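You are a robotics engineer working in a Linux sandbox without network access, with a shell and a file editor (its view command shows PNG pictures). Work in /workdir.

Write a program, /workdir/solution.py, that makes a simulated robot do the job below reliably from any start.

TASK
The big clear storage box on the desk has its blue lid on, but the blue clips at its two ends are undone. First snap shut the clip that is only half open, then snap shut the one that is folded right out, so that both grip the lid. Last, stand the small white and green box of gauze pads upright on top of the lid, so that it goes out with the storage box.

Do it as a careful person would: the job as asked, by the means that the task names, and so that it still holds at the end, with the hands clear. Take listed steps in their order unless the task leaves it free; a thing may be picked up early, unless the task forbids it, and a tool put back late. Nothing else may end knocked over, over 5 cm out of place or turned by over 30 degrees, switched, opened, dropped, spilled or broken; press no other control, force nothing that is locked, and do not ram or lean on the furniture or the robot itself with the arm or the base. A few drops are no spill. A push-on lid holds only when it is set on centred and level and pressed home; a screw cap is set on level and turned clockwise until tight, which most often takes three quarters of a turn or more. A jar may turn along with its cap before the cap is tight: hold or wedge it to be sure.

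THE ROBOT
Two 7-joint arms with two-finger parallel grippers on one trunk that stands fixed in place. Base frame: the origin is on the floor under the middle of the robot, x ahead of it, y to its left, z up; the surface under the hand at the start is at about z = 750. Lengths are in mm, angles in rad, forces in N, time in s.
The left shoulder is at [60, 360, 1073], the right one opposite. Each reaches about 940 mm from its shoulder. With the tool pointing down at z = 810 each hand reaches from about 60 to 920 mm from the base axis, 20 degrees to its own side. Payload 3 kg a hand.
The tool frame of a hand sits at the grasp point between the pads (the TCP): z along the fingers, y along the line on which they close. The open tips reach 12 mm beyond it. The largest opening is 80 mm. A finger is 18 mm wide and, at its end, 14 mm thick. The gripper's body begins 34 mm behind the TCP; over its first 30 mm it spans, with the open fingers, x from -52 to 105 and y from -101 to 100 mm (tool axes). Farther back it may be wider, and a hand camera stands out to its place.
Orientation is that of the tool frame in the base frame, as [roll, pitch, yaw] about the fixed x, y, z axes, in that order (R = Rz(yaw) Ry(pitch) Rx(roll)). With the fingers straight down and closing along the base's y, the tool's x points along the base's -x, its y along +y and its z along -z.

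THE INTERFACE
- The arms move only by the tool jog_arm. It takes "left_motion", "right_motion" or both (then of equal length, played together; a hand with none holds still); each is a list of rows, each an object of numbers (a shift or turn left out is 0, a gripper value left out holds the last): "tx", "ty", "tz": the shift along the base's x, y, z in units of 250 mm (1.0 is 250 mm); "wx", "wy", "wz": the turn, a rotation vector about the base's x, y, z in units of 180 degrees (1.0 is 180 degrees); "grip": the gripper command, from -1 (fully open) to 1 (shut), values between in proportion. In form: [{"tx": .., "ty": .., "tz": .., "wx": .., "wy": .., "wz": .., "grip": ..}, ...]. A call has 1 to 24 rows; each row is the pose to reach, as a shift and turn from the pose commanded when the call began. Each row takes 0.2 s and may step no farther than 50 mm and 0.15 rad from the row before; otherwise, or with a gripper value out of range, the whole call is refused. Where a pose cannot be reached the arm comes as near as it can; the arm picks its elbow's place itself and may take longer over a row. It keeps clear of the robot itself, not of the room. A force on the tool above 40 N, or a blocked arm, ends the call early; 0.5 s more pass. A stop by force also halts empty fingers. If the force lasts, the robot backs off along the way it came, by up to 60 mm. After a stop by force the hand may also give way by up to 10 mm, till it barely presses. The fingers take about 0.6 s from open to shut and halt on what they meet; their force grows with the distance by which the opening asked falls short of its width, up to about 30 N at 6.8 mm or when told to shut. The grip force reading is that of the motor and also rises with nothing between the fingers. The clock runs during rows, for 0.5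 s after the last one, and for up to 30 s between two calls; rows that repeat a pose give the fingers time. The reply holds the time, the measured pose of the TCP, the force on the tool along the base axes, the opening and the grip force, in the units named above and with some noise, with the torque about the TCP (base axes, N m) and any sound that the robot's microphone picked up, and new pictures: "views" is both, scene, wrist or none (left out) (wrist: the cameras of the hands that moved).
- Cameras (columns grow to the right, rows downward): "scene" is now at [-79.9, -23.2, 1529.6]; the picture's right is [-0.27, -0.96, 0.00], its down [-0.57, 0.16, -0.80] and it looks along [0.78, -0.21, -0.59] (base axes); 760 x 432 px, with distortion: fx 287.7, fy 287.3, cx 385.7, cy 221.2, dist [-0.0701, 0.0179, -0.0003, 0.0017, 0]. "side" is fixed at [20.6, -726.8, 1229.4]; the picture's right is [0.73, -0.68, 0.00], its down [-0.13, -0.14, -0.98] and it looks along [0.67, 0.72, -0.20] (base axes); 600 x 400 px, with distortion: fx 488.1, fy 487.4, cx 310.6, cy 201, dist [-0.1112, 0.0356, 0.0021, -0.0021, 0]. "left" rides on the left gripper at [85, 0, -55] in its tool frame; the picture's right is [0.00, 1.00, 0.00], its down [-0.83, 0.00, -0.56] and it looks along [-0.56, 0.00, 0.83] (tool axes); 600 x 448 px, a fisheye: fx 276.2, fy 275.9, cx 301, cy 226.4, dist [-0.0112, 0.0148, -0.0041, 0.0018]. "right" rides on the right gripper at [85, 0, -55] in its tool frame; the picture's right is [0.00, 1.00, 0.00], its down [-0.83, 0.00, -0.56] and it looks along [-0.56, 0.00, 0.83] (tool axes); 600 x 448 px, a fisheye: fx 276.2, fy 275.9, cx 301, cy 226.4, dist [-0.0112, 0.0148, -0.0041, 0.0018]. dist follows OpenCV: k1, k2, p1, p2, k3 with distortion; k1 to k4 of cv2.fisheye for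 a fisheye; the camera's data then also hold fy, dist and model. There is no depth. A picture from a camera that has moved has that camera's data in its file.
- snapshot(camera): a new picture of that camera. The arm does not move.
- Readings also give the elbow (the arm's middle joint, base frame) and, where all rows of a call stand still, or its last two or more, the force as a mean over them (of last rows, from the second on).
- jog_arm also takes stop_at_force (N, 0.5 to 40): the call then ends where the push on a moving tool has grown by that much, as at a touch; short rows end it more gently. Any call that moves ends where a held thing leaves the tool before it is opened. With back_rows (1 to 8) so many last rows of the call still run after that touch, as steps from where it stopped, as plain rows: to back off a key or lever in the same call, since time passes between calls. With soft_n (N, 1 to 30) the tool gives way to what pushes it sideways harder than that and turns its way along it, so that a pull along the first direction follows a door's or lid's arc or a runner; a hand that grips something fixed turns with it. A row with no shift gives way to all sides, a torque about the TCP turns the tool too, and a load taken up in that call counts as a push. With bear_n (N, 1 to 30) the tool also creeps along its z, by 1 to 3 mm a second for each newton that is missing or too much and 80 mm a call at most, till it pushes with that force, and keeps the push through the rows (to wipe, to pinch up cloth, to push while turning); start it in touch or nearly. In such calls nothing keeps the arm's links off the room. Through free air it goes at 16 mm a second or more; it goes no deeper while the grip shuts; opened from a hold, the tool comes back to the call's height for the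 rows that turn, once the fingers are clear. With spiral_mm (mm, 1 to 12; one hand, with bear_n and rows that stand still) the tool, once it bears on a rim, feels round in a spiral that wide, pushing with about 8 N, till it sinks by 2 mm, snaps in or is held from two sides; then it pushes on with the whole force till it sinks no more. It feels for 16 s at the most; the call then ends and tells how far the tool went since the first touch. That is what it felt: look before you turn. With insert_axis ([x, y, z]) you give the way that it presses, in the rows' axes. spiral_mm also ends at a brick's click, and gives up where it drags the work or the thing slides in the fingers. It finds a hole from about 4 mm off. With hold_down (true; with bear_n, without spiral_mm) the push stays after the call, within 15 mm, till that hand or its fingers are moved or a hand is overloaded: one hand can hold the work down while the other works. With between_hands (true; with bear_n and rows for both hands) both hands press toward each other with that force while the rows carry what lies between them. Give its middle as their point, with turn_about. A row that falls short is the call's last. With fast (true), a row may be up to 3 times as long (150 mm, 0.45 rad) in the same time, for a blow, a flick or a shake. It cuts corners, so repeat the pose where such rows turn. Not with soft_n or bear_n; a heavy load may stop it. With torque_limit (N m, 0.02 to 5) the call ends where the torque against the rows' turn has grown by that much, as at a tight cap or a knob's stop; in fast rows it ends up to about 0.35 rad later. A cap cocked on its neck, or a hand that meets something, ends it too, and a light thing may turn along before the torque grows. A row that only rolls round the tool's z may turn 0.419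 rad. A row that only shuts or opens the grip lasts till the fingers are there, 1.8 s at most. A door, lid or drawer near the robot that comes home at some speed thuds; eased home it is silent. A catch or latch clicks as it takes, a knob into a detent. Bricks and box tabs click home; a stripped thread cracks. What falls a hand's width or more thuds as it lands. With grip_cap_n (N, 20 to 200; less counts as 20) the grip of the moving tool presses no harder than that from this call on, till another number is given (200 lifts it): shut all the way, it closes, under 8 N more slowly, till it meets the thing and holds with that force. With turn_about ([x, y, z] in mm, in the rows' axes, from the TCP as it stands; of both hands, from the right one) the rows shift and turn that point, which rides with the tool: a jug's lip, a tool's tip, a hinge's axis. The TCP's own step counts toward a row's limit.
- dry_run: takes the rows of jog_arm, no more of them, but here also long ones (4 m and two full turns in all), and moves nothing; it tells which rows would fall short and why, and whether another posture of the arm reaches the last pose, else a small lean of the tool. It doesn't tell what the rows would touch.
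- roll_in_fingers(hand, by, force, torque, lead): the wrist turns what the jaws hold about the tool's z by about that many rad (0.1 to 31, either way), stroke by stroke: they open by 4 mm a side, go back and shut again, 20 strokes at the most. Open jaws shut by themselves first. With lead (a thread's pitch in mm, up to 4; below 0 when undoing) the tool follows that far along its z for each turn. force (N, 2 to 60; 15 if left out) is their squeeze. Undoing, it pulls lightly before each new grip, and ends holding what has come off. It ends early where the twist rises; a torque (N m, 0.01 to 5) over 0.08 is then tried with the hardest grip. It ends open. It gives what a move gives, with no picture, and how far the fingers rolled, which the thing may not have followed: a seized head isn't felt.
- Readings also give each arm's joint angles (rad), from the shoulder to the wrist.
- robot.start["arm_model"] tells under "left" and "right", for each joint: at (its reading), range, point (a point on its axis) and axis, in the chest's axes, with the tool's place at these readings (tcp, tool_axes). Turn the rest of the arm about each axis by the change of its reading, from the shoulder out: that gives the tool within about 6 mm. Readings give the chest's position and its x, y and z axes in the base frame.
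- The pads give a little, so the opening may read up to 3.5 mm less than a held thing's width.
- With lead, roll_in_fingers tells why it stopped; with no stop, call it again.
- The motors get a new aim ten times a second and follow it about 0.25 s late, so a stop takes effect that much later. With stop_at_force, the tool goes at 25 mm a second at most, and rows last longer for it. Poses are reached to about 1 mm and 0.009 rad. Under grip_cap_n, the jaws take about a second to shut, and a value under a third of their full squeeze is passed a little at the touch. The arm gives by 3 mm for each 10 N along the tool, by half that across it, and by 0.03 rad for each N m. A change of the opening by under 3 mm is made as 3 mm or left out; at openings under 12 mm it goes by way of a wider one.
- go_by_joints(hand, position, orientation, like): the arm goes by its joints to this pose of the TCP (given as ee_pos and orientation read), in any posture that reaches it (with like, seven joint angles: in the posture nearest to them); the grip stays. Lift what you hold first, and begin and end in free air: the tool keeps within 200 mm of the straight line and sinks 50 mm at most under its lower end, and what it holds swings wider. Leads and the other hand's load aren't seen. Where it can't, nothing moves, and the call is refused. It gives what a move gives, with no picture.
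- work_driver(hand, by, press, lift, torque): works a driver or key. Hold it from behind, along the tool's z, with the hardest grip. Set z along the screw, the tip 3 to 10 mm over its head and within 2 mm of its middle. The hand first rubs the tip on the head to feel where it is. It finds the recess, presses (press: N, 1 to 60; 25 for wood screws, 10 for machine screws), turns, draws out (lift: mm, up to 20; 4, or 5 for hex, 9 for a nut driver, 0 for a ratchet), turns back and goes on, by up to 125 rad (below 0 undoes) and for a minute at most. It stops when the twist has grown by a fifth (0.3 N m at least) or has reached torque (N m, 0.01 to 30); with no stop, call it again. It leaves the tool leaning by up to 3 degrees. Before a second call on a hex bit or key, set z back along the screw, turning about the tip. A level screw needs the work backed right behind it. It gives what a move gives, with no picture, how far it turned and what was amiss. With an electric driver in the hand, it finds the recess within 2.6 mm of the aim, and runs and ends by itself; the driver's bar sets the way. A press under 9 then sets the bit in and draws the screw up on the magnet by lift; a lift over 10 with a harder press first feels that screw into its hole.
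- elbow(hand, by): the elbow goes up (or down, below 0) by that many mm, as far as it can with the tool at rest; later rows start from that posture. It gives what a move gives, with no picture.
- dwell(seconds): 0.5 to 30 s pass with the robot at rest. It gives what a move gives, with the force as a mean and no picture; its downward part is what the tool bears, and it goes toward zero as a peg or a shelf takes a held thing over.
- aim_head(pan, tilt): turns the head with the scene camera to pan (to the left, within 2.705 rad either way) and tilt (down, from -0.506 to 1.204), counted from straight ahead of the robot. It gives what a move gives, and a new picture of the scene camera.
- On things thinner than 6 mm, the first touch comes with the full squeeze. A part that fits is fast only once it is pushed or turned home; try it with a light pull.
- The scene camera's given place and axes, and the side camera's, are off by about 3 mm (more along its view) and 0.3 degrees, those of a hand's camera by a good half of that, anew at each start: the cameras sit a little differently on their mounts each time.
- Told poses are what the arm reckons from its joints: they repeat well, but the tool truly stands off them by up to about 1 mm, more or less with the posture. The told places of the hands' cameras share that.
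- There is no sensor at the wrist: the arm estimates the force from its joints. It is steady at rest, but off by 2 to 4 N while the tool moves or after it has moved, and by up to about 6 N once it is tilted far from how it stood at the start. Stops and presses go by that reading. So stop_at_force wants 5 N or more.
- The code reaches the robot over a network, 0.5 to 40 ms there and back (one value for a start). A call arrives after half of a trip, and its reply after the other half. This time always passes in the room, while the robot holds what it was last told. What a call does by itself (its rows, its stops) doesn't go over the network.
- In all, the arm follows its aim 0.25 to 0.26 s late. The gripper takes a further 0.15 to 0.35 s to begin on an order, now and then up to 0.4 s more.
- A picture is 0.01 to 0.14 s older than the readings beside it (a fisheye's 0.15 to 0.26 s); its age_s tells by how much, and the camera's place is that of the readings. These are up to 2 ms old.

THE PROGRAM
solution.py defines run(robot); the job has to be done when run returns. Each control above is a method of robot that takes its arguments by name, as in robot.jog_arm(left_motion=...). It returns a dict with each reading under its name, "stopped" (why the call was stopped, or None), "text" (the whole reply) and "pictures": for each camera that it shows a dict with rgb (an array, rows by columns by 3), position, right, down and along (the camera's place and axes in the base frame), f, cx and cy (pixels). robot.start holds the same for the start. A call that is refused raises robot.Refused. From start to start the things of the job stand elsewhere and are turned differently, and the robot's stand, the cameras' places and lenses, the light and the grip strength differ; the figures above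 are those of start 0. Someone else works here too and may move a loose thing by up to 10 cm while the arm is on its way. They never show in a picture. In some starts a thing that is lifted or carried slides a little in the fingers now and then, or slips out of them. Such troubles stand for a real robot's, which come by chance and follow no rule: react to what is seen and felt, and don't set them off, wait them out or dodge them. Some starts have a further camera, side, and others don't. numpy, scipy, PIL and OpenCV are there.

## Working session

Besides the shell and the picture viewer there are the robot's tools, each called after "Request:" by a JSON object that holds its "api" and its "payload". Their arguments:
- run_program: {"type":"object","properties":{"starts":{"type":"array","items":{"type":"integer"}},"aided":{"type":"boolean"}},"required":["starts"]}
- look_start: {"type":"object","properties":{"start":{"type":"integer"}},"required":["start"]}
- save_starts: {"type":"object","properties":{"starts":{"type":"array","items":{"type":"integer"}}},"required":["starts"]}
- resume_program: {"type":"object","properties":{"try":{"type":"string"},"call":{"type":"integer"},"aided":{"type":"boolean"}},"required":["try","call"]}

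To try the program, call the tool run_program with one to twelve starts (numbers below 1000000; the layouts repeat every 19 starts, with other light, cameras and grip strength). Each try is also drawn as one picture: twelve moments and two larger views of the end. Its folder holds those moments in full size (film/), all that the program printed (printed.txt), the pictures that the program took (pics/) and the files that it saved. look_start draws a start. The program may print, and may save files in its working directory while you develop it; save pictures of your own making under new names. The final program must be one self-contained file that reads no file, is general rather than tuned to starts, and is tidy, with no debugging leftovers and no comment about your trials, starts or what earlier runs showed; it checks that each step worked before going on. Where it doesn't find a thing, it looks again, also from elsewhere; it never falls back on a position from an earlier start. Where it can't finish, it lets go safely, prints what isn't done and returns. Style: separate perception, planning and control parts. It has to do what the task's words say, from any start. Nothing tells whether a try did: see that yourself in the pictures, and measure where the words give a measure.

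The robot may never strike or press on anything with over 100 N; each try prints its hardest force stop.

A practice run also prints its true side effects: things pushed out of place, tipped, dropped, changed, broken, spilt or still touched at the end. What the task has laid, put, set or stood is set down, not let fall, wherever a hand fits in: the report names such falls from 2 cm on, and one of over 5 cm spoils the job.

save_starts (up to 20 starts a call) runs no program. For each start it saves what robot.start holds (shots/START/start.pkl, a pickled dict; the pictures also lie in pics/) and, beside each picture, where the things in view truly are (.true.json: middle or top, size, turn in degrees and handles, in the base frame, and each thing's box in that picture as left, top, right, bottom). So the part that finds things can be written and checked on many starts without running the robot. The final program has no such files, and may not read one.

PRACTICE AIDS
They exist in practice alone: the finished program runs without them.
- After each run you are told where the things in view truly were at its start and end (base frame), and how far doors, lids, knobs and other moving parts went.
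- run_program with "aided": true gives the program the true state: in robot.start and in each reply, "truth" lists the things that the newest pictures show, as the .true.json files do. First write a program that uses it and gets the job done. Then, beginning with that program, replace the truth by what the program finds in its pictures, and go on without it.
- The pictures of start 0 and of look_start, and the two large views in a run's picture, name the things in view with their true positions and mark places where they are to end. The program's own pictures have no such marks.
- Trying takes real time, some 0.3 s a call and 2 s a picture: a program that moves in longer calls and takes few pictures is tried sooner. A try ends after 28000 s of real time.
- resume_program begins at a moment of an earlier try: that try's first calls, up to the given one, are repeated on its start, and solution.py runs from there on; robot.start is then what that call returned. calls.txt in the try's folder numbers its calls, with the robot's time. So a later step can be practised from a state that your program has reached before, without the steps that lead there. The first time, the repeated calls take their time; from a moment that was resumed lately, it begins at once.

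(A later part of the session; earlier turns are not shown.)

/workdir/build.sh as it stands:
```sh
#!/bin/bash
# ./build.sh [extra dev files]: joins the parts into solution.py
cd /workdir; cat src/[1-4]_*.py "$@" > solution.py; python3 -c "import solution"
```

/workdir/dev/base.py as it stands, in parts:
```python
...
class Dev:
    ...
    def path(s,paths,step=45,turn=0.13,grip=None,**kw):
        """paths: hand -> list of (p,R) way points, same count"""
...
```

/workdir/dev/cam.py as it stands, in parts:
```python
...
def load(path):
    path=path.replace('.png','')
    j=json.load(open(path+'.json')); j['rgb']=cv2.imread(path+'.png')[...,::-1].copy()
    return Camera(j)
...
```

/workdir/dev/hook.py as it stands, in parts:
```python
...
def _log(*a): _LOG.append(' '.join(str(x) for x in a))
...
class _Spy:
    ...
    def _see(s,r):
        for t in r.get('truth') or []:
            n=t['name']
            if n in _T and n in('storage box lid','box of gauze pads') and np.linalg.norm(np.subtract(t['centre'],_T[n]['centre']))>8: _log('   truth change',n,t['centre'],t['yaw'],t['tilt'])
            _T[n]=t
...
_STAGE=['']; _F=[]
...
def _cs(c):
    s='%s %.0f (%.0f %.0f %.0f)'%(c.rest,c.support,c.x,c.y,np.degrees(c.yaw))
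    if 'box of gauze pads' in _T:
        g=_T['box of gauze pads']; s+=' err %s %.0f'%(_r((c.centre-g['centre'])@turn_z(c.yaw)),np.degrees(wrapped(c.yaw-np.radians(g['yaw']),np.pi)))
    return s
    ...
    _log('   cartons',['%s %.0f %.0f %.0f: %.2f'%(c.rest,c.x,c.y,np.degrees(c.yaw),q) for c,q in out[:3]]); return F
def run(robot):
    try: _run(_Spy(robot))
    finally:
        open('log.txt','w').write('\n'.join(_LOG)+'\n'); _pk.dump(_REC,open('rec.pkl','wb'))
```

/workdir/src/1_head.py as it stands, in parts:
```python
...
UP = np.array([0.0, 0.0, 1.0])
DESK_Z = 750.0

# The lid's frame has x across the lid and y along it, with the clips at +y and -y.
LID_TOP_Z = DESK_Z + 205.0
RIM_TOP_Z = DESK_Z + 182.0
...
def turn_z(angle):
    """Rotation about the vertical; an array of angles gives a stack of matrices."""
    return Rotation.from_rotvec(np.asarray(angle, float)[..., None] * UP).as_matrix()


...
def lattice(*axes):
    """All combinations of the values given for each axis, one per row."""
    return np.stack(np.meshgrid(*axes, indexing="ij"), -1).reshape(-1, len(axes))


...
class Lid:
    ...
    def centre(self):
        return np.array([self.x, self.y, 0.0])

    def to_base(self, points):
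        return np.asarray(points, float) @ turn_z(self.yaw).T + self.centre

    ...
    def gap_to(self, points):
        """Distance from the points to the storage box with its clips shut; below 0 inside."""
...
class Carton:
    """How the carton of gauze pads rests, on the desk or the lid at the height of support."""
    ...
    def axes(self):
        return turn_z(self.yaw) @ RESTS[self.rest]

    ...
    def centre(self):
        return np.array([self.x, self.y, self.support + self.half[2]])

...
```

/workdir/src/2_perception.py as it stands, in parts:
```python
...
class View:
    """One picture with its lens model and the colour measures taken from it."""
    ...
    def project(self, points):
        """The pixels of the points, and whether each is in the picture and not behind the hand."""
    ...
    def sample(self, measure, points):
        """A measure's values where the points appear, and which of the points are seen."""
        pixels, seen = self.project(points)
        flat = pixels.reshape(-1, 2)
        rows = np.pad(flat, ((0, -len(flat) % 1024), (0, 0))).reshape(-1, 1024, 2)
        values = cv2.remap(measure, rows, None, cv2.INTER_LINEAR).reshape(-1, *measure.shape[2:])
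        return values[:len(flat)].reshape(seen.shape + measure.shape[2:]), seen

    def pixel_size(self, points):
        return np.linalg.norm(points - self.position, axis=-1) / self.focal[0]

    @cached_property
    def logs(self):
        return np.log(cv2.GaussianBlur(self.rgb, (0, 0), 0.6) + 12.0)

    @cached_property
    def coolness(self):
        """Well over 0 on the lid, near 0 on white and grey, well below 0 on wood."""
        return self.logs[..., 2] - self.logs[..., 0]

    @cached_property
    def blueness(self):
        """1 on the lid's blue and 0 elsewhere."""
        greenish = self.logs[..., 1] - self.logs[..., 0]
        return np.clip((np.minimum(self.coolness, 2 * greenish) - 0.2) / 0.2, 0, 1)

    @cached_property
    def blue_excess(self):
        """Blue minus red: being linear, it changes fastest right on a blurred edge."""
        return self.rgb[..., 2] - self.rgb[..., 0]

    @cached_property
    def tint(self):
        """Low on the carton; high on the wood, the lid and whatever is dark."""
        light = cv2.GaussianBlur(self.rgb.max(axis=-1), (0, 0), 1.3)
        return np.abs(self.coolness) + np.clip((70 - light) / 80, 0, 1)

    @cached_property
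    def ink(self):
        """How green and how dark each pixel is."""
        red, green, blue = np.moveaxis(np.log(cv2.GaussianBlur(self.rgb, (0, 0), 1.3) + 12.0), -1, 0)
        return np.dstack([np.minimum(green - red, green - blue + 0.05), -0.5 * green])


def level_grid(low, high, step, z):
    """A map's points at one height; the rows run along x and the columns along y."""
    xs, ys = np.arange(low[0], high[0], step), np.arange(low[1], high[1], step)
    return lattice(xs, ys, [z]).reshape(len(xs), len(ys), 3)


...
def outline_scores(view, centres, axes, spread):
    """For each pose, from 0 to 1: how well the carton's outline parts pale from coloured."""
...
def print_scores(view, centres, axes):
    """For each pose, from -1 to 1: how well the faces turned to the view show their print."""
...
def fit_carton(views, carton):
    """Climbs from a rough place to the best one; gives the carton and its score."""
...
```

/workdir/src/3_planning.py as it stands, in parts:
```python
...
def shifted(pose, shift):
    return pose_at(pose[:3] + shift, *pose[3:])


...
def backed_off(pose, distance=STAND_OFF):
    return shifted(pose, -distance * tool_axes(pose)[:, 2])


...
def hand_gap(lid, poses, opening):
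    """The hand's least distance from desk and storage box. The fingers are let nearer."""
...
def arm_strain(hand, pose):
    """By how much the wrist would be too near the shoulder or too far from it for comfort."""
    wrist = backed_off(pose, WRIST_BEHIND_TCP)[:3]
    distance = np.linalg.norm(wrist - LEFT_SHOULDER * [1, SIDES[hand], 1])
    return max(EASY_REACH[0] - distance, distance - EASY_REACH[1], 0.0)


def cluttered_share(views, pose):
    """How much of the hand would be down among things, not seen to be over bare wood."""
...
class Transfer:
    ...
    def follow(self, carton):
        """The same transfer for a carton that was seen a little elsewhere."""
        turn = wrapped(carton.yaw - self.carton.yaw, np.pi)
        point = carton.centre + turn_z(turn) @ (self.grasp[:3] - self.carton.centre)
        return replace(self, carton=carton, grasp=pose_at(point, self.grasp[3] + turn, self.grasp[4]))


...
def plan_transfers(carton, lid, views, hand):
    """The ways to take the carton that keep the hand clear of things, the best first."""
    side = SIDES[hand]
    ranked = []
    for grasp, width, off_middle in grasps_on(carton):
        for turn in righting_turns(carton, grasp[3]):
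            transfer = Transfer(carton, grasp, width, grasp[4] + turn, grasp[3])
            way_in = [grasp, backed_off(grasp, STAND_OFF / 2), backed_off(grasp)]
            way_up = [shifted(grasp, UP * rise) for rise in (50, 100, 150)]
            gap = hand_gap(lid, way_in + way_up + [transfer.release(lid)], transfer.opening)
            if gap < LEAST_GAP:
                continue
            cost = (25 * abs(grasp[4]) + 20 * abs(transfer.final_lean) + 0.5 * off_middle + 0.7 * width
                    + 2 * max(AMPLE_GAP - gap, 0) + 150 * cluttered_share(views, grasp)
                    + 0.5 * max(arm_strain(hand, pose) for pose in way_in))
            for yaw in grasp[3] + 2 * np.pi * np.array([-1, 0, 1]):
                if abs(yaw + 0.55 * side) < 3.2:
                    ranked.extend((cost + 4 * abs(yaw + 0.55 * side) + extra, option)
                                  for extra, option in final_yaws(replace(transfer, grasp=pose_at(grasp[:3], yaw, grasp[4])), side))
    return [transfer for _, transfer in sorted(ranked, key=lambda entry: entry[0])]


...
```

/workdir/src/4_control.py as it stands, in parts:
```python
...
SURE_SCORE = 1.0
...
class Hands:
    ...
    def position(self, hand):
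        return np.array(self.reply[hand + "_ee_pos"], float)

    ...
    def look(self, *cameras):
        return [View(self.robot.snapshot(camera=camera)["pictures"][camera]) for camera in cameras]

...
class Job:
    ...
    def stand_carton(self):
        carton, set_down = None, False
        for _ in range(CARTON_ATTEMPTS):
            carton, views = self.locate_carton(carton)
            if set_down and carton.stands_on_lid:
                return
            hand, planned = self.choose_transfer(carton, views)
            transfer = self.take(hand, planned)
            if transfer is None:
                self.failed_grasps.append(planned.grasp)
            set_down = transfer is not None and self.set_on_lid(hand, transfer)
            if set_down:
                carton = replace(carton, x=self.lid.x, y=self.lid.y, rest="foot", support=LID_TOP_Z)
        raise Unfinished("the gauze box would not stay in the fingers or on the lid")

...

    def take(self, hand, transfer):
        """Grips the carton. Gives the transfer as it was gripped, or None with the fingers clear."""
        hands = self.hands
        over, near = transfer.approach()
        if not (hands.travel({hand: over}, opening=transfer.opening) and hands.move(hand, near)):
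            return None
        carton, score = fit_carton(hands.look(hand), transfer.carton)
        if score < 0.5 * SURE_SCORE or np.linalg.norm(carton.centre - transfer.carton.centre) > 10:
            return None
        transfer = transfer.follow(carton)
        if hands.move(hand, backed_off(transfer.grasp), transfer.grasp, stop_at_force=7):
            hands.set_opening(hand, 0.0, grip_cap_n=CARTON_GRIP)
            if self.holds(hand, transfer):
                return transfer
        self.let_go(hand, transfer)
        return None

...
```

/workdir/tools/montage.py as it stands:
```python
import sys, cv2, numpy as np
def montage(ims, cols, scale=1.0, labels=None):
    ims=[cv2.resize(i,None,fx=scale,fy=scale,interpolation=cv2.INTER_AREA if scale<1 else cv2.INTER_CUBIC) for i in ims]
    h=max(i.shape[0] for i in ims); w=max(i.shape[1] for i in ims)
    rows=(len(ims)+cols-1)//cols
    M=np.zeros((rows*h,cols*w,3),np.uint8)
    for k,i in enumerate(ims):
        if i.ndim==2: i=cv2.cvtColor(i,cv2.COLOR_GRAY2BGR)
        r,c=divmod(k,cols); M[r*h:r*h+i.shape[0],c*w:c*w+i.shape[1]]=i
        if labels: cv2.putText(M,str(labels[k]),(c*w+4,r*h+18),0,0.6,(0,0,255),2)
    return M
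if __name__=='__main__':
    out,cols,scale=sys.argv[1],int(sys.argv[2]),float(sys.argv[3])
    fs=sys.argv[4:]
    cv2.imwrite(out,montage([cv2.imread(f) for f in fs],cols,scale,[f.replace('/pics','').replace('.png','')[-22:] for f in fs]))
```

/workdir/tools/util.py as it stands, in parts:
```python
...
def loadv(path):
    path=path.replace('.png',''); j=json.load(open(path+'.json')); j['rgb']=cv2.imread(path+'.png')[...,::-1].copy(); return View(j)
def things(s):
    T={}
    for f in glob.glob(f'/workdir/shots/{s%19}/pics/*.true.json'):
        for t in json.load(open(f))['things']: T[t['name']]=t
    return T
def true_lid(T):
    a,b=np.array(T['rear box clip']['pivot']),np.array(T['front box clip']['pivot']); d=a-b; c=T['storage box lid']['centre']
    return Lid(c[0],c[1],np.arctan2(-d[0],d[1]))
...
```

```bash
cd /workdir && cat >> tools/util.py <<'E'
def load_rec(run):
    R=pickle.load(open(f'/workdir/runs/{run}/rec.pkl','rb'))
    for r in R:
        p=r['pic']; p['rgb']=cv2.imdecode(p['png'],1); r['view']=View(p)
    return R
def true_carton(r):
    g=r['truth']['box of gauze pads']; x,y,z=g['centre']
    return Carton(x,y,np.radians(g['yaw']),'foot',DESK_Z if z<900 else LID_TOP_Z)
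def rec_lid(R):
    for r in R[::-1]:
        if all(r['truth'].get(k) for k in('storage box lid','rear box clip','front box clip')): return true_lid(r['truth'])
def crop(view,point,size=60,scale=3,im=None):
    im=view.rgb[...,::-1].astype(np.uint8) if im is None else im
    u,v=view.project(np.asarray(point,float)[None])[0][0]
    M=np.float32([[scale,0,size*scale-u*scale],[0,scale,size*scale-v*scale]])
    return cv2.warpAffine(im,M,(2*size*scale,2*size*scale),flags=cv2.INTER_CUBIC)
def sheet(ims,cols,name):
    ims=list(ims); ims+=[ims[0]*0]*(-len(ims)%cols)
    cv2.imwrite('/workdir/view/'+name,np.vstack([np.hstack(ims[i:i+cols]) for i in range(0,len(ims),cols)]))
E
cat > /tmp/a.py <<'E'
import sys; sys.path.insert(0,'/workdir/tools')
from util import *
R=load_rec('011_start16'); c=true_carton(R[-1]); L=rec_lid(R); ims=[]
for r in R:
    v=r['view']
    if r['cam']=='left' and v.project(c.corners)[1].all():
        o=outline_scores(v,c.centre[None],c.axes[None],2.5)[0]; p=print_scores(v,c.centre[None],c.axes[None])[0]
        f,q=fit_carton([v],c)
        print(r['n'],r['stage'],v.position.round(),'%.2f %.2f'%(o,p),'fit %.2f'%q,(f.centre-c.centre).round(1))
        ims.append(crop(v,c.centre,50,3))
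sheet(ims[-12:],4,'a.png')
full=[r['view'].rgb[...,::-1].astype(np.uint8) for r in R if r['cam']=='left' and r['n'] in(39,42,83,85,40,43)]
sheet(full[:4],2,'b.png')
E
python3 /tmp/a.py
```

```text
3 inspect_clips [ 507.  197. 1204.] 0.18 -0.09 fit 0.35 [-2.   3.5  0. ]
6 reach_flap [ 533.  313. 1103.] 0.36 -0.00 fit 0.48 [-1.5  1.5  0. ]
20 inspect_clips [ 506.  206. 1202.] 0.19 -0.07 fit 0.35 [-2.   3.5  0. ]
39 locate_carton [ 385.  361. 1205.] 0.31 0.01 fit 0.69 [-0.5  3.5  0. ]
42 locate_carton [ 495.  520. 1204.] 0.34 0.10 fit 0.76 [-3.  0.  0.]
62 locate_carton [ 555.  260. 1205.] 0.26 0.05 fit 0.44 [-1.5  2.5  0. ]
77 locate_carton [ 634.  440. 1205.] 0.47 0.17 fit 0.99 [-2.5  1.5  0. ]
81 look_closely [ 646.  648. 1090.] 0.37 0.42 fit 0.82 [-0.5  0.   0. ]
83 look_closely [ 566.  528. 1090.] 0.39 0.27 fit 1.03 [-2.   0.5  0. ]
85 look_closely [ 648.  647. 1090.] 0.10 0.45 fit 0.82 [-2.  0.  0.]
87 look_closely [ 568.  527. 1090.] 0.28 0.29 fit 0.95 [-2.5  0.5  0. ]
```

View /workdir/view/a.png

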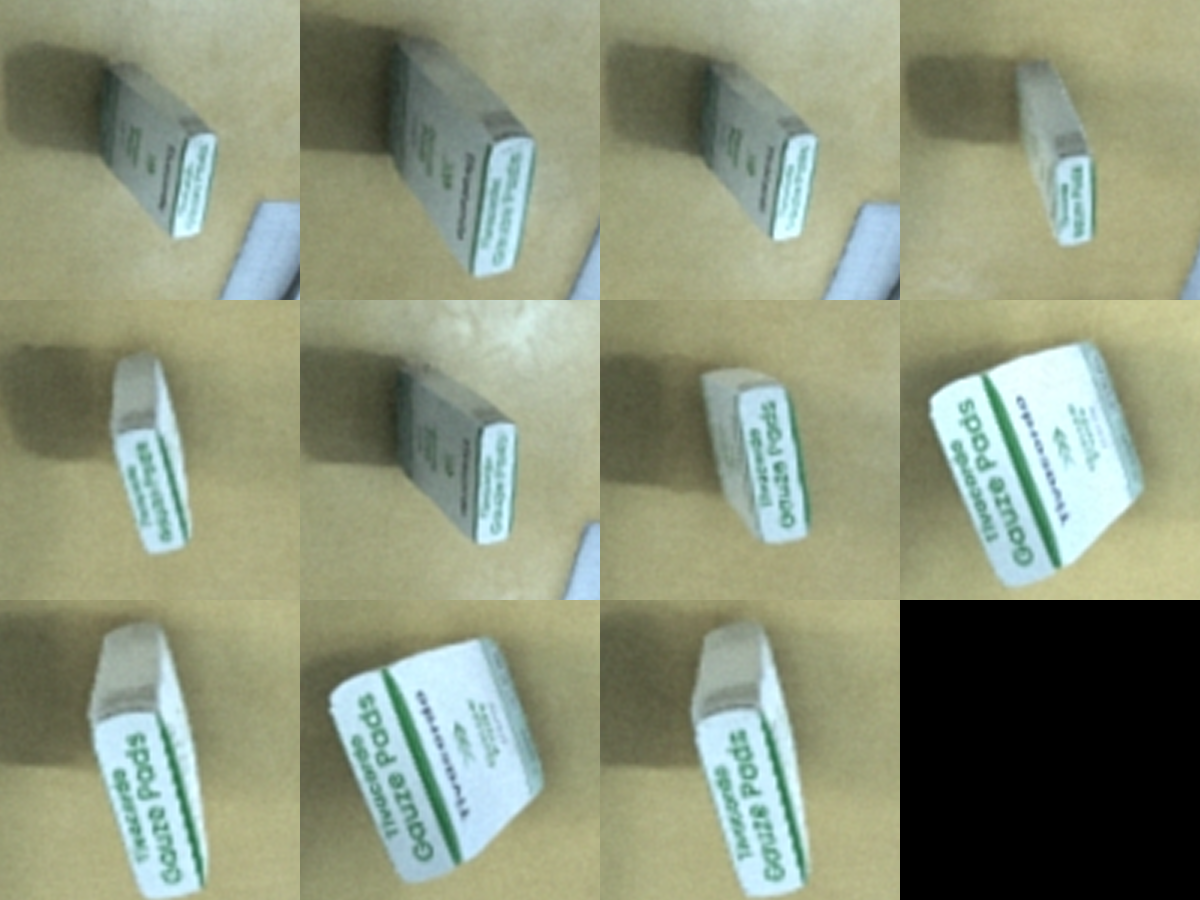

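View /workdir/view/b.png

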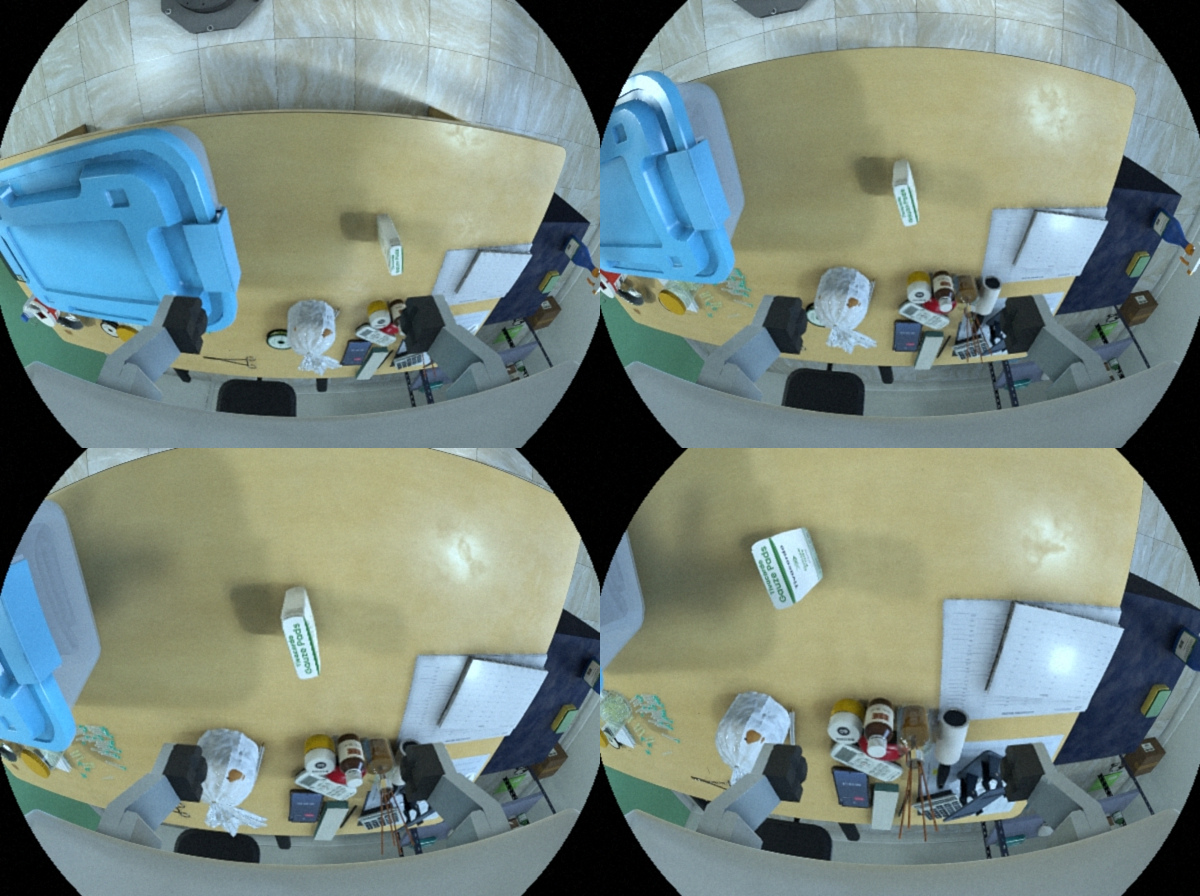

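```bash
cd /workdir && cat > /tmp/a.py <<'E'
import sys; sys.path.insert(0,'/workdir/tools')
from util import *
def chroma(v,P):
    l,seen=v.sample(np.log(v.rgb+12),P); l=l[seen]
    if len(l)<20: return None
    return np.array([np.median(l[:,2]-l[:,0]),np.median(l[:,1]-l[:,0]),np.median(np.exp(l[:,1])-12)])
for s in range(39):
    T=things(s); L=true_lid(T); out='%2d'%s
    for cam in('left','right','scene'):
        v=loadv(glob.glob(f'shots/{s}/pics/*{cam}.png')[0])
        P=level_grid((420,-750),(780,750),15,DESK_Z).reshape(-1,3)
        S=np.linspace(P,v.position,30); clear=(L.gap_to(S)>15).all(0)
        w=chroma(v,P[clear]); l=chroma(v,L.to_base(level_grid((-150,-250),(150,250),15,LID_TOP_Z-10).reshape(-1,3)))
        f=lambda c:'%5.2f %5.2f %3.0f'%tuple(c) if c is not None else ' '*15
        out+=' | w '+f(w)+' l '+f(l)
    print(out)
E
python3 /tmp/a.py
```

```text
 0 | w -0.46 -0.16 162 l  0.69  0.51 178 | w -0.40 -0.11 224 l  0.65  0.49 207 | w -0.49 -0.17 192 l  0.71  0.52 199
 1 | w -0.50 -0.20 164 l  0.64  0.48 175 | w -0.43 -0.16 183 l  0.69  0.51 178 | w -0.49 -0.16 179 l  0.72  0.54 184
 2 | w -0.48 -0.16 149 l  0.68  0.52 162 | w -0.40 -0.13 179 l  0.73  0.54 179 | w -0.44 -0.12 142 l  0.79  0.57 152
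 3 | w -0.49 -0.16 176 l  0.66  0.51 183 | w -0.59 -0.19 170 l  0.63  0.49 163 | w -0.66 -0.22 166 l  0.60  0.48 178
 4 | w -0.46 -0.17 178 l  0.62  0.48 194 | w -0.40 -0.10 221 l  0.67  0.51 211 | w -0.47 -0.15 178 l  0.69  0.52 191
 5 | w -0.33 -0.10 214 l  0.66  0.52 220 | w -0.40 -0.14 182 l  0.59  0.45 187 | w -0.48 -0.17 177 l  0.66  0.50 200
 6 | w -0.31 -0.08 159 l  0.81  0.60 175 | w -0.46 -0.13 162 l  0.73  0.54 166 | w -0.52 -0.16 147 l  0.71  0.53 156
 7 | w -0.49 -0.16 137 l  0.70  0.52 147 | w -0.48 -0.15 177 l  0.71  0.52 167 | w -0.59 -0.21 153 l  0.64  0.48 163
 8 | w -0.32 -0.09 170 l  0.84  0.59 184 | w -0.35 -0.11 188 l  0.79  0.56 186 | w -0.37 -0.10 165 l  0.85  0.61 169
 9 | w -0.41 -0.11 102 l  0.76  0.57 121 | w -0.51 -0.15 135 l  0.72  0.54 134 | w -0.48 -0.12 161 l  0.78  0.58 174
10 | w -0.38 -0.11 211 l  0.67  0.57 224 | w -0.47 -0.15 159 l  0.74  0.53 158 | w -0.41 -0.12 151 l  0.83  0.59 149
11 | w -0.48 -0.16 180 l  0.76  0.53 155 | w -0.46 -0.16 155 l  0.75  0.53 154 | w -0.41 -0.13 147 l  0.85  0.58 140
12 | w -0.34 -0.09 224 l  0.57  0.53 243 | w -0.34 -0.11 204 l  0.68  0.52 206 | w -0.53 -0.19 186 l  0.59  0.47 196
13 | w -0.41 -0.12 181 l  0.75  0.57 173 | w -0.53 -0.15 153 l  0.70  0.52 164 | w -0.59 -0.19 156 l  0.66  0.52 146
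14 | w -0.44 -0.13 154 l  0.73  0.54 178 | w -0.41 -0.12 178 l  0.77  0.56 168 | w -0.48 -0.16 170 l  0.74  0.54 170
15 | w -0.52 -0.18 141 l  0.65  0.49 162 | w -0.42 -0.12 177 l  0.75  0.56 174 | w -0.59 -0.20 153 l  0.63  0.49 163
16 | w -0.19  0.02 168 l  0.93  0.67 184 | w -0.36 -0.08 227 l  0.63  0.51 221 | w -0.55 -0.17 147 l  0.67  0.53 156
17 | w -0.42 -0.15 174 l  0.71  0.51 183 | w -0.42 -0.13 197 l  0.77  0.55 196 | w -0.43 -0.15 175 l  0.76  0.54 175
18 | w -0.37 -0.13 148 l  0.73  0.53 153 | w -0.49 -0.20 157 l  0.62  0.46 162 | w -0.61 -0.23 152 l  0.59  0.46 160
19 | w -0.44 -0.15 164 l  0.71  0.52 174 | w -0.55 -0.21 189 l  0.61  0.46 183 | w -0.50 -0.17 165 l  0.71  0.53 173
20 | w -0.52 -0.16 153 l  0.63  0.50 176 | w -0.34 -0.03 243 l  0.63  0.53 227 | w -0.56 -0.19 145 l  0.65  0.51 157
21 | w -0.46 -0.14 157 l  0.73  0.54 172 | w -0.43 -0.16 196 l  0.69  0.51 201 | w -0.49 -0.14 162 l  0.73  0.55 171
22 | w -0.50 -0.18 148 l  0.66  0.47 172 | w -0.56 -0.17 170 l  0.65  0.51 157 | w -0.58 -0.20 168 l  0.66  0.50 168
23 | w -0.50 -0.16 188 l  0.69  0.52 164 | w -0.57 -0.18 137 l  0.63  0.49 159 | w -0.55 -0.17 156 l  0.67  0.53 161
24 | w -0.43 -0.16 149 l  0.65  0.49 145 | w -0.57 -0.21 179 l  0.60  0.45 191 | w -0.54 -0.19 142 l  0.67  0.50 149
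25 | w -0.56 -0.20 145 l  0.66  0.50 143 | w -0.58 -0.21 160 l  0.62  0.48 159 | w -0.57 -0.18 146 l  0.70  0.53 153
26 | w -0.54 -0.22 168 l  0.58  0.42 195 | w -0.45 -0.12 206 l  0.73  0.54 198 | w -0.55 -0.18 189 l  0.66  0.50 195
27 | w -0.46 -0.16 136 l  0.72  0.51 166 | w -0.43 -0.14 190 l  0.75  0.54 181 | w -0.46 -0.14 140 l  0.77  0.57 160
28 | w -0.43 -0.16 175 l  0.75  0.52 186 | w -0.37 -0.13 169 l  0.82  0.56 157 | w -0.37 -0.11 169 l  0.86  0.59 170
29 | w -0.41 -0.10 147 l  0.79  0.58 152 | w -0.41 -0.14 167 l  0.77  0.56 157 | w -0.41 -0.12 144 l  0.82  0.59 142
30 | w -0.34 -0.14 183 l  0.67  0.47 191 | w -0.38 -0.15 200 l  0.64  0.47 203 | w -0.32 -0.10 191 l  0.74  0.53 202
31 | w -0.31 -0.09 188 l  0.78  0.58 202 | w -0.37 -0.09 224 l  0.68  0.57 225 | w -0.48 -0.17 159 l  0.70  0.51 165
32 | w -0.33 -0.10 205 l  0.76  0.55 191 | w -0.43 -0.13 205 l  0.71  0.54 205 | w -0.46 -0.15 185 l  0.72  0.53 180
33 | w -0.41 -0.15 180 l  0.71  0.52 193 | w -0.46 -0.17 171 l  0.70  0.50 173 | w -0.47 -0.16 167 l  0.74  0.54 176
34 | w -0.45 -0.16 166 l  0.67  0.50 178 | w -0.37 -0.10 202 l  0.69  0.53 206 | w -0.51 -0.19 181 l  0.64  0.48 188
35 | w -0.33 -0.11 185 l  0.74  0.55 185 | w -0.52 -0.18 191 l  0.66  0.50 191 | w -0.45 -0.12 170 l  0.76  0.57 177
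36 | w -0.43 -0.12 167 l  0.71  0.55 160 | w -0.44 -0.14 148 l  0.70  0.54 155 | w -0.50 -0.15 146 l  0.73  0.56 142
37 | w -0.28 -0.08 161 l  0.79  0.58 162 | w -0.31 -0.09 165 l  0.77  0.57 177 | w -0.41 -0.11 169 l  0.80  0.59 181
38 | w -0.45 -0.16 132 l  0.74  0.53 165 | w -0.41 -0.14 195 l  0.75  0.54 183 | w -0.66 -0.28 128 l  0.58  0.43 150
```

```bash
cd /workdir && python3 - <<'E'
p='src/2_perception.py'; s=open(p).read()
s=s.replace('''    @cached_property
    def logs(self):
        return np.log(cv2.GaussianBlur(self.rgb, (0, 0), 0.6) + 12.0)
''','''    @cached_property
    def colour_cast(self):
        """The camera's cast, in logs of red, green and blue, told from the desk's wood."""
        colours, seen = self.sample(np.log(self.rgb + 12.0), level_grid((380, -800), (820, 800), 12.0, DESK_Z))
        colours = colours[seen & (colours.max(axis=-1) > np.log(60))]
        colours = colours - colours[:, 1:2]
        coolness = colours[:, 2] - colours[:, 0]
        if np.sum(coolness < -0.1) < 60:
            return np.zeros(3, np.float32)
        warmer_part = coolness <= np.median(coolness[coolness < 0.35])
        return np.float32(np.clip(np.median(colours[warmer_part], axis=0) - WOOD_COLOUR, -0.25, 0.25))

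    def smoothed_logs(self, blur):
        return np.log(cv2.GaussianBlur(self.rgb, (0, 0), blur) + 12.0) - self.colour_cast

    @cached_property
    def logs(self):
        return self.smoothed_logs(0.6)
''')
s=s.replace("np.moveaxis(np.log(cv2.GaussianBlur(self.rgb, (0, 0), 1.3) + 12.0), -1, 0)","np.moveaxis(self.smoothed_logs(1.3), -1, 0)")
open(p,'w').write(s)
p='src/1_head.py'; s=open(p).read()
s=s.replace('''DESK_Z = 750.0
''','''DESK_Z = 750.0
# The logs of red, green and blue of the desk's wood in white light, counted from green.
WOOD_COLOUR = np.array([0.17, 0.0, -0.34])
''')
open(p,'w').write(s)
E
cat > /tmp/a.py <<'E'
import sys; sys.path.insert(0,'/workdir/tools')
from util import *
for run in sorted(glob.glob('runs/011_*')):
    R=load_rec(run[5:]); out=[]
    for r in R:
        v=r['view']
        if r['stage']=='look_closely' and r['cam']=='left':
            c=true_carton(r)
            if not v.project(c.corners)[1].all(): continue
            f,q=fit_carton([v],c)
            m=np.array([[0,0,0]])
            top,_=v.sample(v.logs,c.centre+(lattice([-33,-30,30,33],[-5,0,5],[52])@c.axes.T))
            top=np.median(top,0)
            out.append('%s top %.2f %.2f o%.2f p%.2f'%((v.colour_cast[[0,2]].astype(float)).round(2),top[2]-top[0],top[1]-top[0],outline_scores(v,f.centre[None],f.axes[None],2.5)[0],print_scores(v,f.centre[None],f.axes[None])[0]))
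    print(run[9:],' | '.join(out[:4]))
E
python3 /tmp/a.py
```

```text
start11 [0.   0.01] top 0.04 0.02 o0.83 p0.55 | [0.01 0.01] top 0.03 0.02 o0.88 p0.54 | [-0.01  0.04] top -0.00 0.01 o0.99 p0.42 | [-0.02  0.04] top -0.05 -0.01 o0.99 p0.41
start12 [-0.06  0.04] top -0.06 -0.03 o0.94 p0.50 | [-0.06  0.04] top -0.10 -0.05 o0.92 p0.54 | [-0.07  0.09] top -0.11 -0.03 o0.99 p0.39 | [-0.09  0.1 ] top -0.12 -0.04 o0.98 p0.42
start13 [-0.04 -0.  ] top -0.14 -0.04 o0.96 p0.67 | [-0.04  0.01] top -0.04 -0.01 o0.97 p0.62 | [-0.04 -0.  ] top 0.00 0.00 o0.98 p0.67 | [-0.04  0.01] top -0.03 -0.01 o0.96 p0.62
start15 [ 0.02 -0.02] top -0.01 0.04 o0.97 p0.54 | [ 0.02 -0.01] top -0.16 -0.04 o0.92 p0.55 | [ 0.02 -0.  ] top -0.07 -0.02 o1.00 p0.58 | [ 0.01 -0.  ] top -0.06 -0.01 o0.99 p0.50
start16 [-0.17  0.08] top -0.07 -0.03 o0.98 p0.66 | [-0.18  0.08] top -0.03 -0.02 o0.96 p0.63 | [-0.17  0.08] top -0.05 -0.02 o0.99 p0.63 | [-0.17  0.08] top -0.06 -0.02 o0.95 p0.62
start17 [-0.01  0.02] top -0.03 -0.02 o0.98 p0.60 | [-0.01  0.03] top -0.05 -0.02 o0.96 p0.52 | [-0.02  0.07] top -0.09 -0.02 o1.00 p0.47 | [-0.02  0.07] top -0.07 -0.01 o0.98 p0.42
start6 [-0.07  0.03] top -0.02 -0.01 o0.96 p0.55 | [-0.08  0.04] top -0.03 -0.01 o0.95 p0.62 | [-0.08  0.06] top -0.06 -0.01 o0.99 p0.44 | [-0.08  0.05] top -0.04 0.01 o0.99 p0.47
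start7 [ 0.01 -0.02] top -0.01 -0.00 o0.97 p0.59 | [ 0.   -0.02] top -0.11 -0.03 o0.93 p0.61 | [0.01 0.  ] top -0.03 0.00 o1.00 p0.41 | [ 0.   -0.01] top 0.01 0.01 o0.98 p0.52
```

```bash
cd /workdir && sed -i 's/WOOD_COLOUR = np.array(\[0.17, 0.0, -0.34\])/WOOD_COLOUR = np.array([0.15, 0.0, -0.32])/' src/1_head.py && cat tools/t_carton.py && (python3 tools/t_carton.py left $(seq 0 19) > /tmp/o1 & python3 tools/t_carton.py left $(seq 20 38) > /tmp/o2; wait; cat /tmp/o1 /tmp/o2 | cut -c1-170)
```

```text
from util import *
ims=[]
for s in map(int,sys.argv[2:]):
    T=things(s); L=true_lid(T); g=T['box of gauze pads']; v=loadv(f'shots/{s}/pics/000_{sys.argv[1]}')
    if not v.project(np.array(g['centre'])+UP*50)[1]: print(s,'unseen'); continue
    t=time.time(); F=find_cartons([v],L,(250,-1000),(1100,1000))
    good=[(c,q) for c,q in F if c.rest=='foot' and np.hypot(c.x-g['centre'][0],c.y-g['centre'][1])<15]
    near=[(c,q) for c,q in F if (c,q) not in good and np.hypot(c.x-g['centre'][0],c.y-g['centre'][1])<150]
    far=[(c,q) for c,q in F if np.hypot(c.x-g['centre'][0],c.y-g['centre'][1])>=150]
    f=lambda l:'%s %.2f'%(l[0][0].rest,l[0][1]) if l else '-'
    e='%.0f %.0f %.0f'%(good[0][0].x-g['centre'][0],good[0][0].y-g['centre'][1],np.degrees(wrapped(good[0][0].yaw-np.radians(g['yaw']),np.pi))) if good else ''
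    print(s,f(good),e,'|',f(near),'|',f(far),'%.1fs'%(time.time()-t))
0 foot 1.40 0 -1 -1 | side 0.52 | foot 0.85 2.3s
1 foot 1.34 -1 -0 0 | head 0.86 | face 0.82 2.4s
2 foot 1.27 -2 -2 -0 | head 0.95 | side 0.75 2.4s
3 foot 1.12 -0 -4 0 | head 0.80 | side 0.89 2.6s
4 foot 1.21 3 -4 2 | head 0.81 | side 0.75 2.4s
5 foot 1.31 -4 -1 1 | head 0.93 | side 0.83 2.3s
6 foot 1.26 -1 3 1 | head 0.86 | side 0.92 2.3s
7 foot 1.04 -1 -4 1 | head 0.72 | foot 0.83 2.4s
8 foot 1.30 -1 -1 2 | head 0.81 | foot 0.75 2.5s
9 foot 1.09 -2 -2 1 | head 0.78 | face 0.79 2.5s
10 foot 1.32 0 -1 1 | head 0.85 | face 0.81 2.3s
11 foot 1.41 2 2 -0 | head 0.66 | side 0.80 2.5s
12 foot 0.72 -0 2 -1 | head 0.93 | face 0.71 2.6s
13 foot 1.51 -0 2 1 | head 0.56 | face 0.77 2.9s
14 foot 1.34 -0 -1 -0 | head 0.71 | face 0.92 2.7s
15 foot 1.54 -3 -0 1 | side 0.64 | face 0.70 2.6s
16 foot 1.32 -2 1 2 | side 0.67 | foot 0.86 2.4s
17 -  | - | face 0.95 2.3s
18 foot 1.55 -7 -2 0 | side 0.79 | side 0.70 2.2s
19 foot 1.25 -4 1 -1 | head 0.56 | head 0.76 2.6s
20 foot 1.09 1 -0 0 | head 0.81 | foot 0.78 2.5s
21 foot 1.32 -2 -4 -2 | head 0.92 | side 0.92 2.5s
22 foot 1.45 -0 -4 -2 | head 0.68 | face 0.88 2.3s
23 foot 1.43 1 -1 0 | head 0.76 | face 0.98 2.7s
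24 foot 1.22 0 -4 1 | head 0.72 | face 0.77 2.6s
25 foot 1.29 -1 -3 2 | head 0.76 | side 0.93 2.5s
26 foot 1.28 -4 -1 1 | head 0.92 | side 0.67 2.2s
27 foot 1.47 0 -2 2 | side 0.88 | side 0.81 2.6s
28 foot 1.07 -1 -2 2 | head 0.71 | side 0.79 2.4s
29 foot 0.53 1 -4 -0 | head 0.53 | face 0.71 2.4s
30 foot 1.16 -3 1 -4 | head 0.60 | side 0.77 2.8s
31 foot 1.29 -1 -1 -1 | side 0.78 | side 0.85 2.8s
32 foot 0.58 6 -13 -0 | head 0.73 | face 0.77 2.5s
33 foot 1.21 -2 3 -1 | head 0.70 | head 0.55 2.8s
34 foot 1.42 -3 -3 1 | head 0.55 | side 0.88 2.2s
35 foot 1.01 -0 1 3 | head 0.71 | side 1.00 2.3s
36 foot 0.64 -6 1 -0 | head 0.76 | face 0.64 2.3s
37 foot 1.12 2 2 -1 | head 0.73 | face 0.87 2.2s
38 foot 1.38 -1 -0 -1 | head 0.68 | face 0.82 2.9s
```

```bash
cd /workdir && cat > /tmp/a.py <<'E'
import sys; sys.path.insert(0,'/workdir/tools')
from util import *
for run in ('011_start15','011_start13','011_start11'):
    R=load_rec(run); L=rec_lid(R)
    V=[r for r in R if r['stage']=='look_closely'][:2]; c=true_carton(V[0]); V=[r['view'] for r in V]
    seen=[]
    for p in plan_transfers(c,L,V,'left'):
        k=tuple(p.grasp.round(2))
        if k in seen: continue
        seen.append(k); g=p.grasp
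        way=[g,backed_off(g,45),backed_off(g)]
        print(run,'w%.0f'%p.width,((g[:3]-c.centre)@turn_z(g[3])).round(),np.degrees(g[3:]).round(),'gap %.0f'%hand_gap(L,way+[shifted(g,UP*r) for r in(50,100,150)],p.opening),'clut %.2f'%cluttered_share(V,g),'strain %.0f'%max(arm_strain('left',q) for q in way))
        if len(seen)>9: break
E
python3 /tmp/a.py
```

```text
011_start15 w72 [ 0.  0. 27.] [75. 60.] gap 22 clut 0.00 strain 0
011_start15 w26 [20. -0. 35.] [-195.   38.] gap 12 clut 0.03 strain 41
011_start15 w72 [ 0.  0. 30.] [-105.  -53.] gap 11 clut 0.00 strain 0
011_start15 w72 [ 0.  0. 30.] [75. 53.] gap 12 clut 0.00 strain 0
011_start15 w72 [ 0.  0. 27.] [-105.  -60.] gap 12 clut 0.00 strain 0
011_start15 w26 [10.  0. 45.] [-195.   45.] gap 10 clut 0.02 strain 58
011_start15 w26 [20. -0. 35.] [-195.   45.] gap 18 clut 0.07 strain 67
011_start15 w26 [-20.   0.  35.] [-15. -45.] gap 14 clut 0.14 strain 67
011_start15 w26 [-20.   0.  34.] [-15. -53.] gap 22 clut 0.19 strain 85
011_start15 w26 [20. -0. 34.] [-195.   53.] gap 25 clut 0.12 strain 85
011_start13 w26 [ 0.  0. 33.] [-50.  -7.] gap 18 clut 0.03 strain 0
011_start13 w26 [-20.  -0.  28.] [-50.   0.] gap 27 clut 0.04 strain 0
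011_start13 w26 [-10.  -0.  28.] [-50.   0.] gap 17 clut 0.03 strain 0
011_start13 w26 [-10.  -0.  32.] [-50.  -7.] gap 28 clut 0.05 strain 0
011_start13 w26 [ 0.  0. 37.] [-50. -15.] gap 23 clut 0.05 strain 0
011_start13 w26 [ 0.  0. 41.] [-50. -22.] gap 29 clut 0.04 strain 0
011_start13 w26 [-20.  -0.  30.] [-50.  -7.] gap 38 clut 0.06 strain 0
011_start13 w26 [-10.  -0.  35.] [-50. -15.] gap 33 clut 0.05 strain 0
011_start13 w26 [10.  0. 46.] [-50. -22.] gap 19 clut 0.04 strain 0
011_start13 w26 [-20.  -0.  32.] [-50. -15.] gap 43 clut 0.07 strain 0
011_start11 w26 [ 0.  0. 28.] [-95.   0.] gap 20 clut 0.01 strain 0
011_start11 w26 [-10.  -0.  28.] [-95.   0.] gap 30 clut 0.01 strain 0
011_start11 w26 [ 0.  0. 33.] [-95.  -7.] gap 31 clut 0.01 strain 0
011_start11 w26 [-20.   0.  28.] [-95.   0.] gap 40 clut 0.01 strain 0
011_start11 w26 [-10.  -0.  32.] [-95.  -7.] gap 41 clut 0.01 strain 0
011_start11 w26 [10.  0. 34.] [-95.  -7.] gap 21 clut 0.01 strain 0
011_start11 w26 [ 0.  0. 37.] [-95. -15.] gap 36 clut 0.01 strain 0
011_start11 w26 [-20.   0.  36.] [-95.   7.] gap 24 clut 0.01 strain 0
011_start11 w26 [-20.   0.  30.] [-95.  -7.] gap 51 clut 0.01 strain 0
011_start11 w26 [10.  0. 40.] [-95. -15.] gap 26 clut 0.01 strain 0
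```

```bash
cd /workdir && python3 - <<'E'
p='src/3_planning.py'; s=open(p).read()
s=s.replace("0.5 * off_middle + 0.7 * width","0.5 * off_middle + 1.1 * width")
open(p,'w').write(s)
p='src/4_control.py'; s=open(p).read()
s=s.replace("transfer = self.take(hand, planned)","transfer = self.take(hand, planned, views)")
s=s.replace('''    def take(self, hand, transfer):''','''    def take(self, hand, transfer, views):''')
s=s.replace('''        carton, score = fit_carton(hands.look(hand), transfer.carton)
        if score < 0.5 * SURE_SCORE or np.linalg.norm(carton.centre - transfer.carton.centre) > 10:
            return None
        transfer = transfer.follow(carton)
''','''        last_look = hands.look(hand)
        carton, score = fit_carton(last_look, transfer.carton)
        if score < 0.6 * SURE_SCORE or np.linalg.norm(carton.centre - transfer.carton.centre) > 8:
            return None
        transfer = transfer.follow(fit_carton(views + last_look, transfer.carton)[0])
''')
open(p,'w').write(s)
p='dev/hook.py'; s=open(p).read()
s=s.replace("def run(robot):","""_fit=fit_carton
def fit_carton(views,c):
    o=_fit(views,c)
    if _STAGE[-1]=='take': _log('   refit',len(views),_cs(o[0]),'%.2f'%o[1])
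    return o
def run(robot):""")
s=s.replace("np.linalg.norm(np.subtract(t['centre'],_T[n]['centre']))>8: _log","np.linalg.norm(np.subtract(t['centre'],_T[n]['centre']))>8 and (n[0]=='s' or _STAGE[-1] not in('set_on_lid','lower') or t['tilt']>2): _log")
s=s.replace("_log('   truth change',n,","_log('   truth change',s.n,_STAGE[-1],n,")
open(p,'w').write(s)
E
./build.sh dev/hook.py
cat > tools/brief.py <<'E'
import sys,glob,re
for d in sorted(glob.glob('/workdir/runs/%s_*'%sys.argv[1]),key=lambda d:int(d.split('start')[1])):
    L=open(d+'/log.txt').read().split('\n'); print('==',d.split('/')[-1]); out=[]
    for l in L:
        l=l.replace('np.float64','').replace("'",'')
        if l.startswith('push_flap'): out.append('push '+l.split('(',1)[1][:-1])
        elif l.startswith('inspect'): out.append('ang '+re.search(r'\), (\[.*?\])',l).group(1))
        elif l.startswith('reach_flap'): out.append('lid'+re.search(r'(\[.*?\])',l).group(1) if 'True' in l and 'err' in l else l)
        elif l.startswith('   cartons'): out.append('C '+'/'.join(re.findall(r'(\w+) [-\d]+ [-\d]+ [-\d]+: ([-\d.]+)',l)[i][0][:2]+re.findall(r': ([-\d.]+)',l)[i] for i in range(min(2,l.count(':')))))
        elif l.startswith('   refit'): out.append('refit'+(l.split('err')[1] if 'err' in l else l[8:]))
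        elif l.startswith('choose'): out.append(re.sub(r'(\d\.\d)\d{6,}',r'\1',l.split('(',1)[1]))
        elif l.startswith('lower'): out.append('lower'+l.split('(',1)[1])
        elif l.startswith(('take','set_on')): 
            if 'None' in l or 'False' in l: out.append('\n  !! '+l+'\n')
        elif l.startswith('   call'):
            if 'click' not in l and 'changed by' not in l and not l.endswith(' []') or 'left the' in l or ('stopped' in l and 'changed by' not in l and 'click' not in l): out.append('\n  !! '+l+'\n')
        elif l.startswith('   truth'): out.append('\n  !! '+l+'\n')
    print(' | '.join(out))
E
```

```text
(no output)
```

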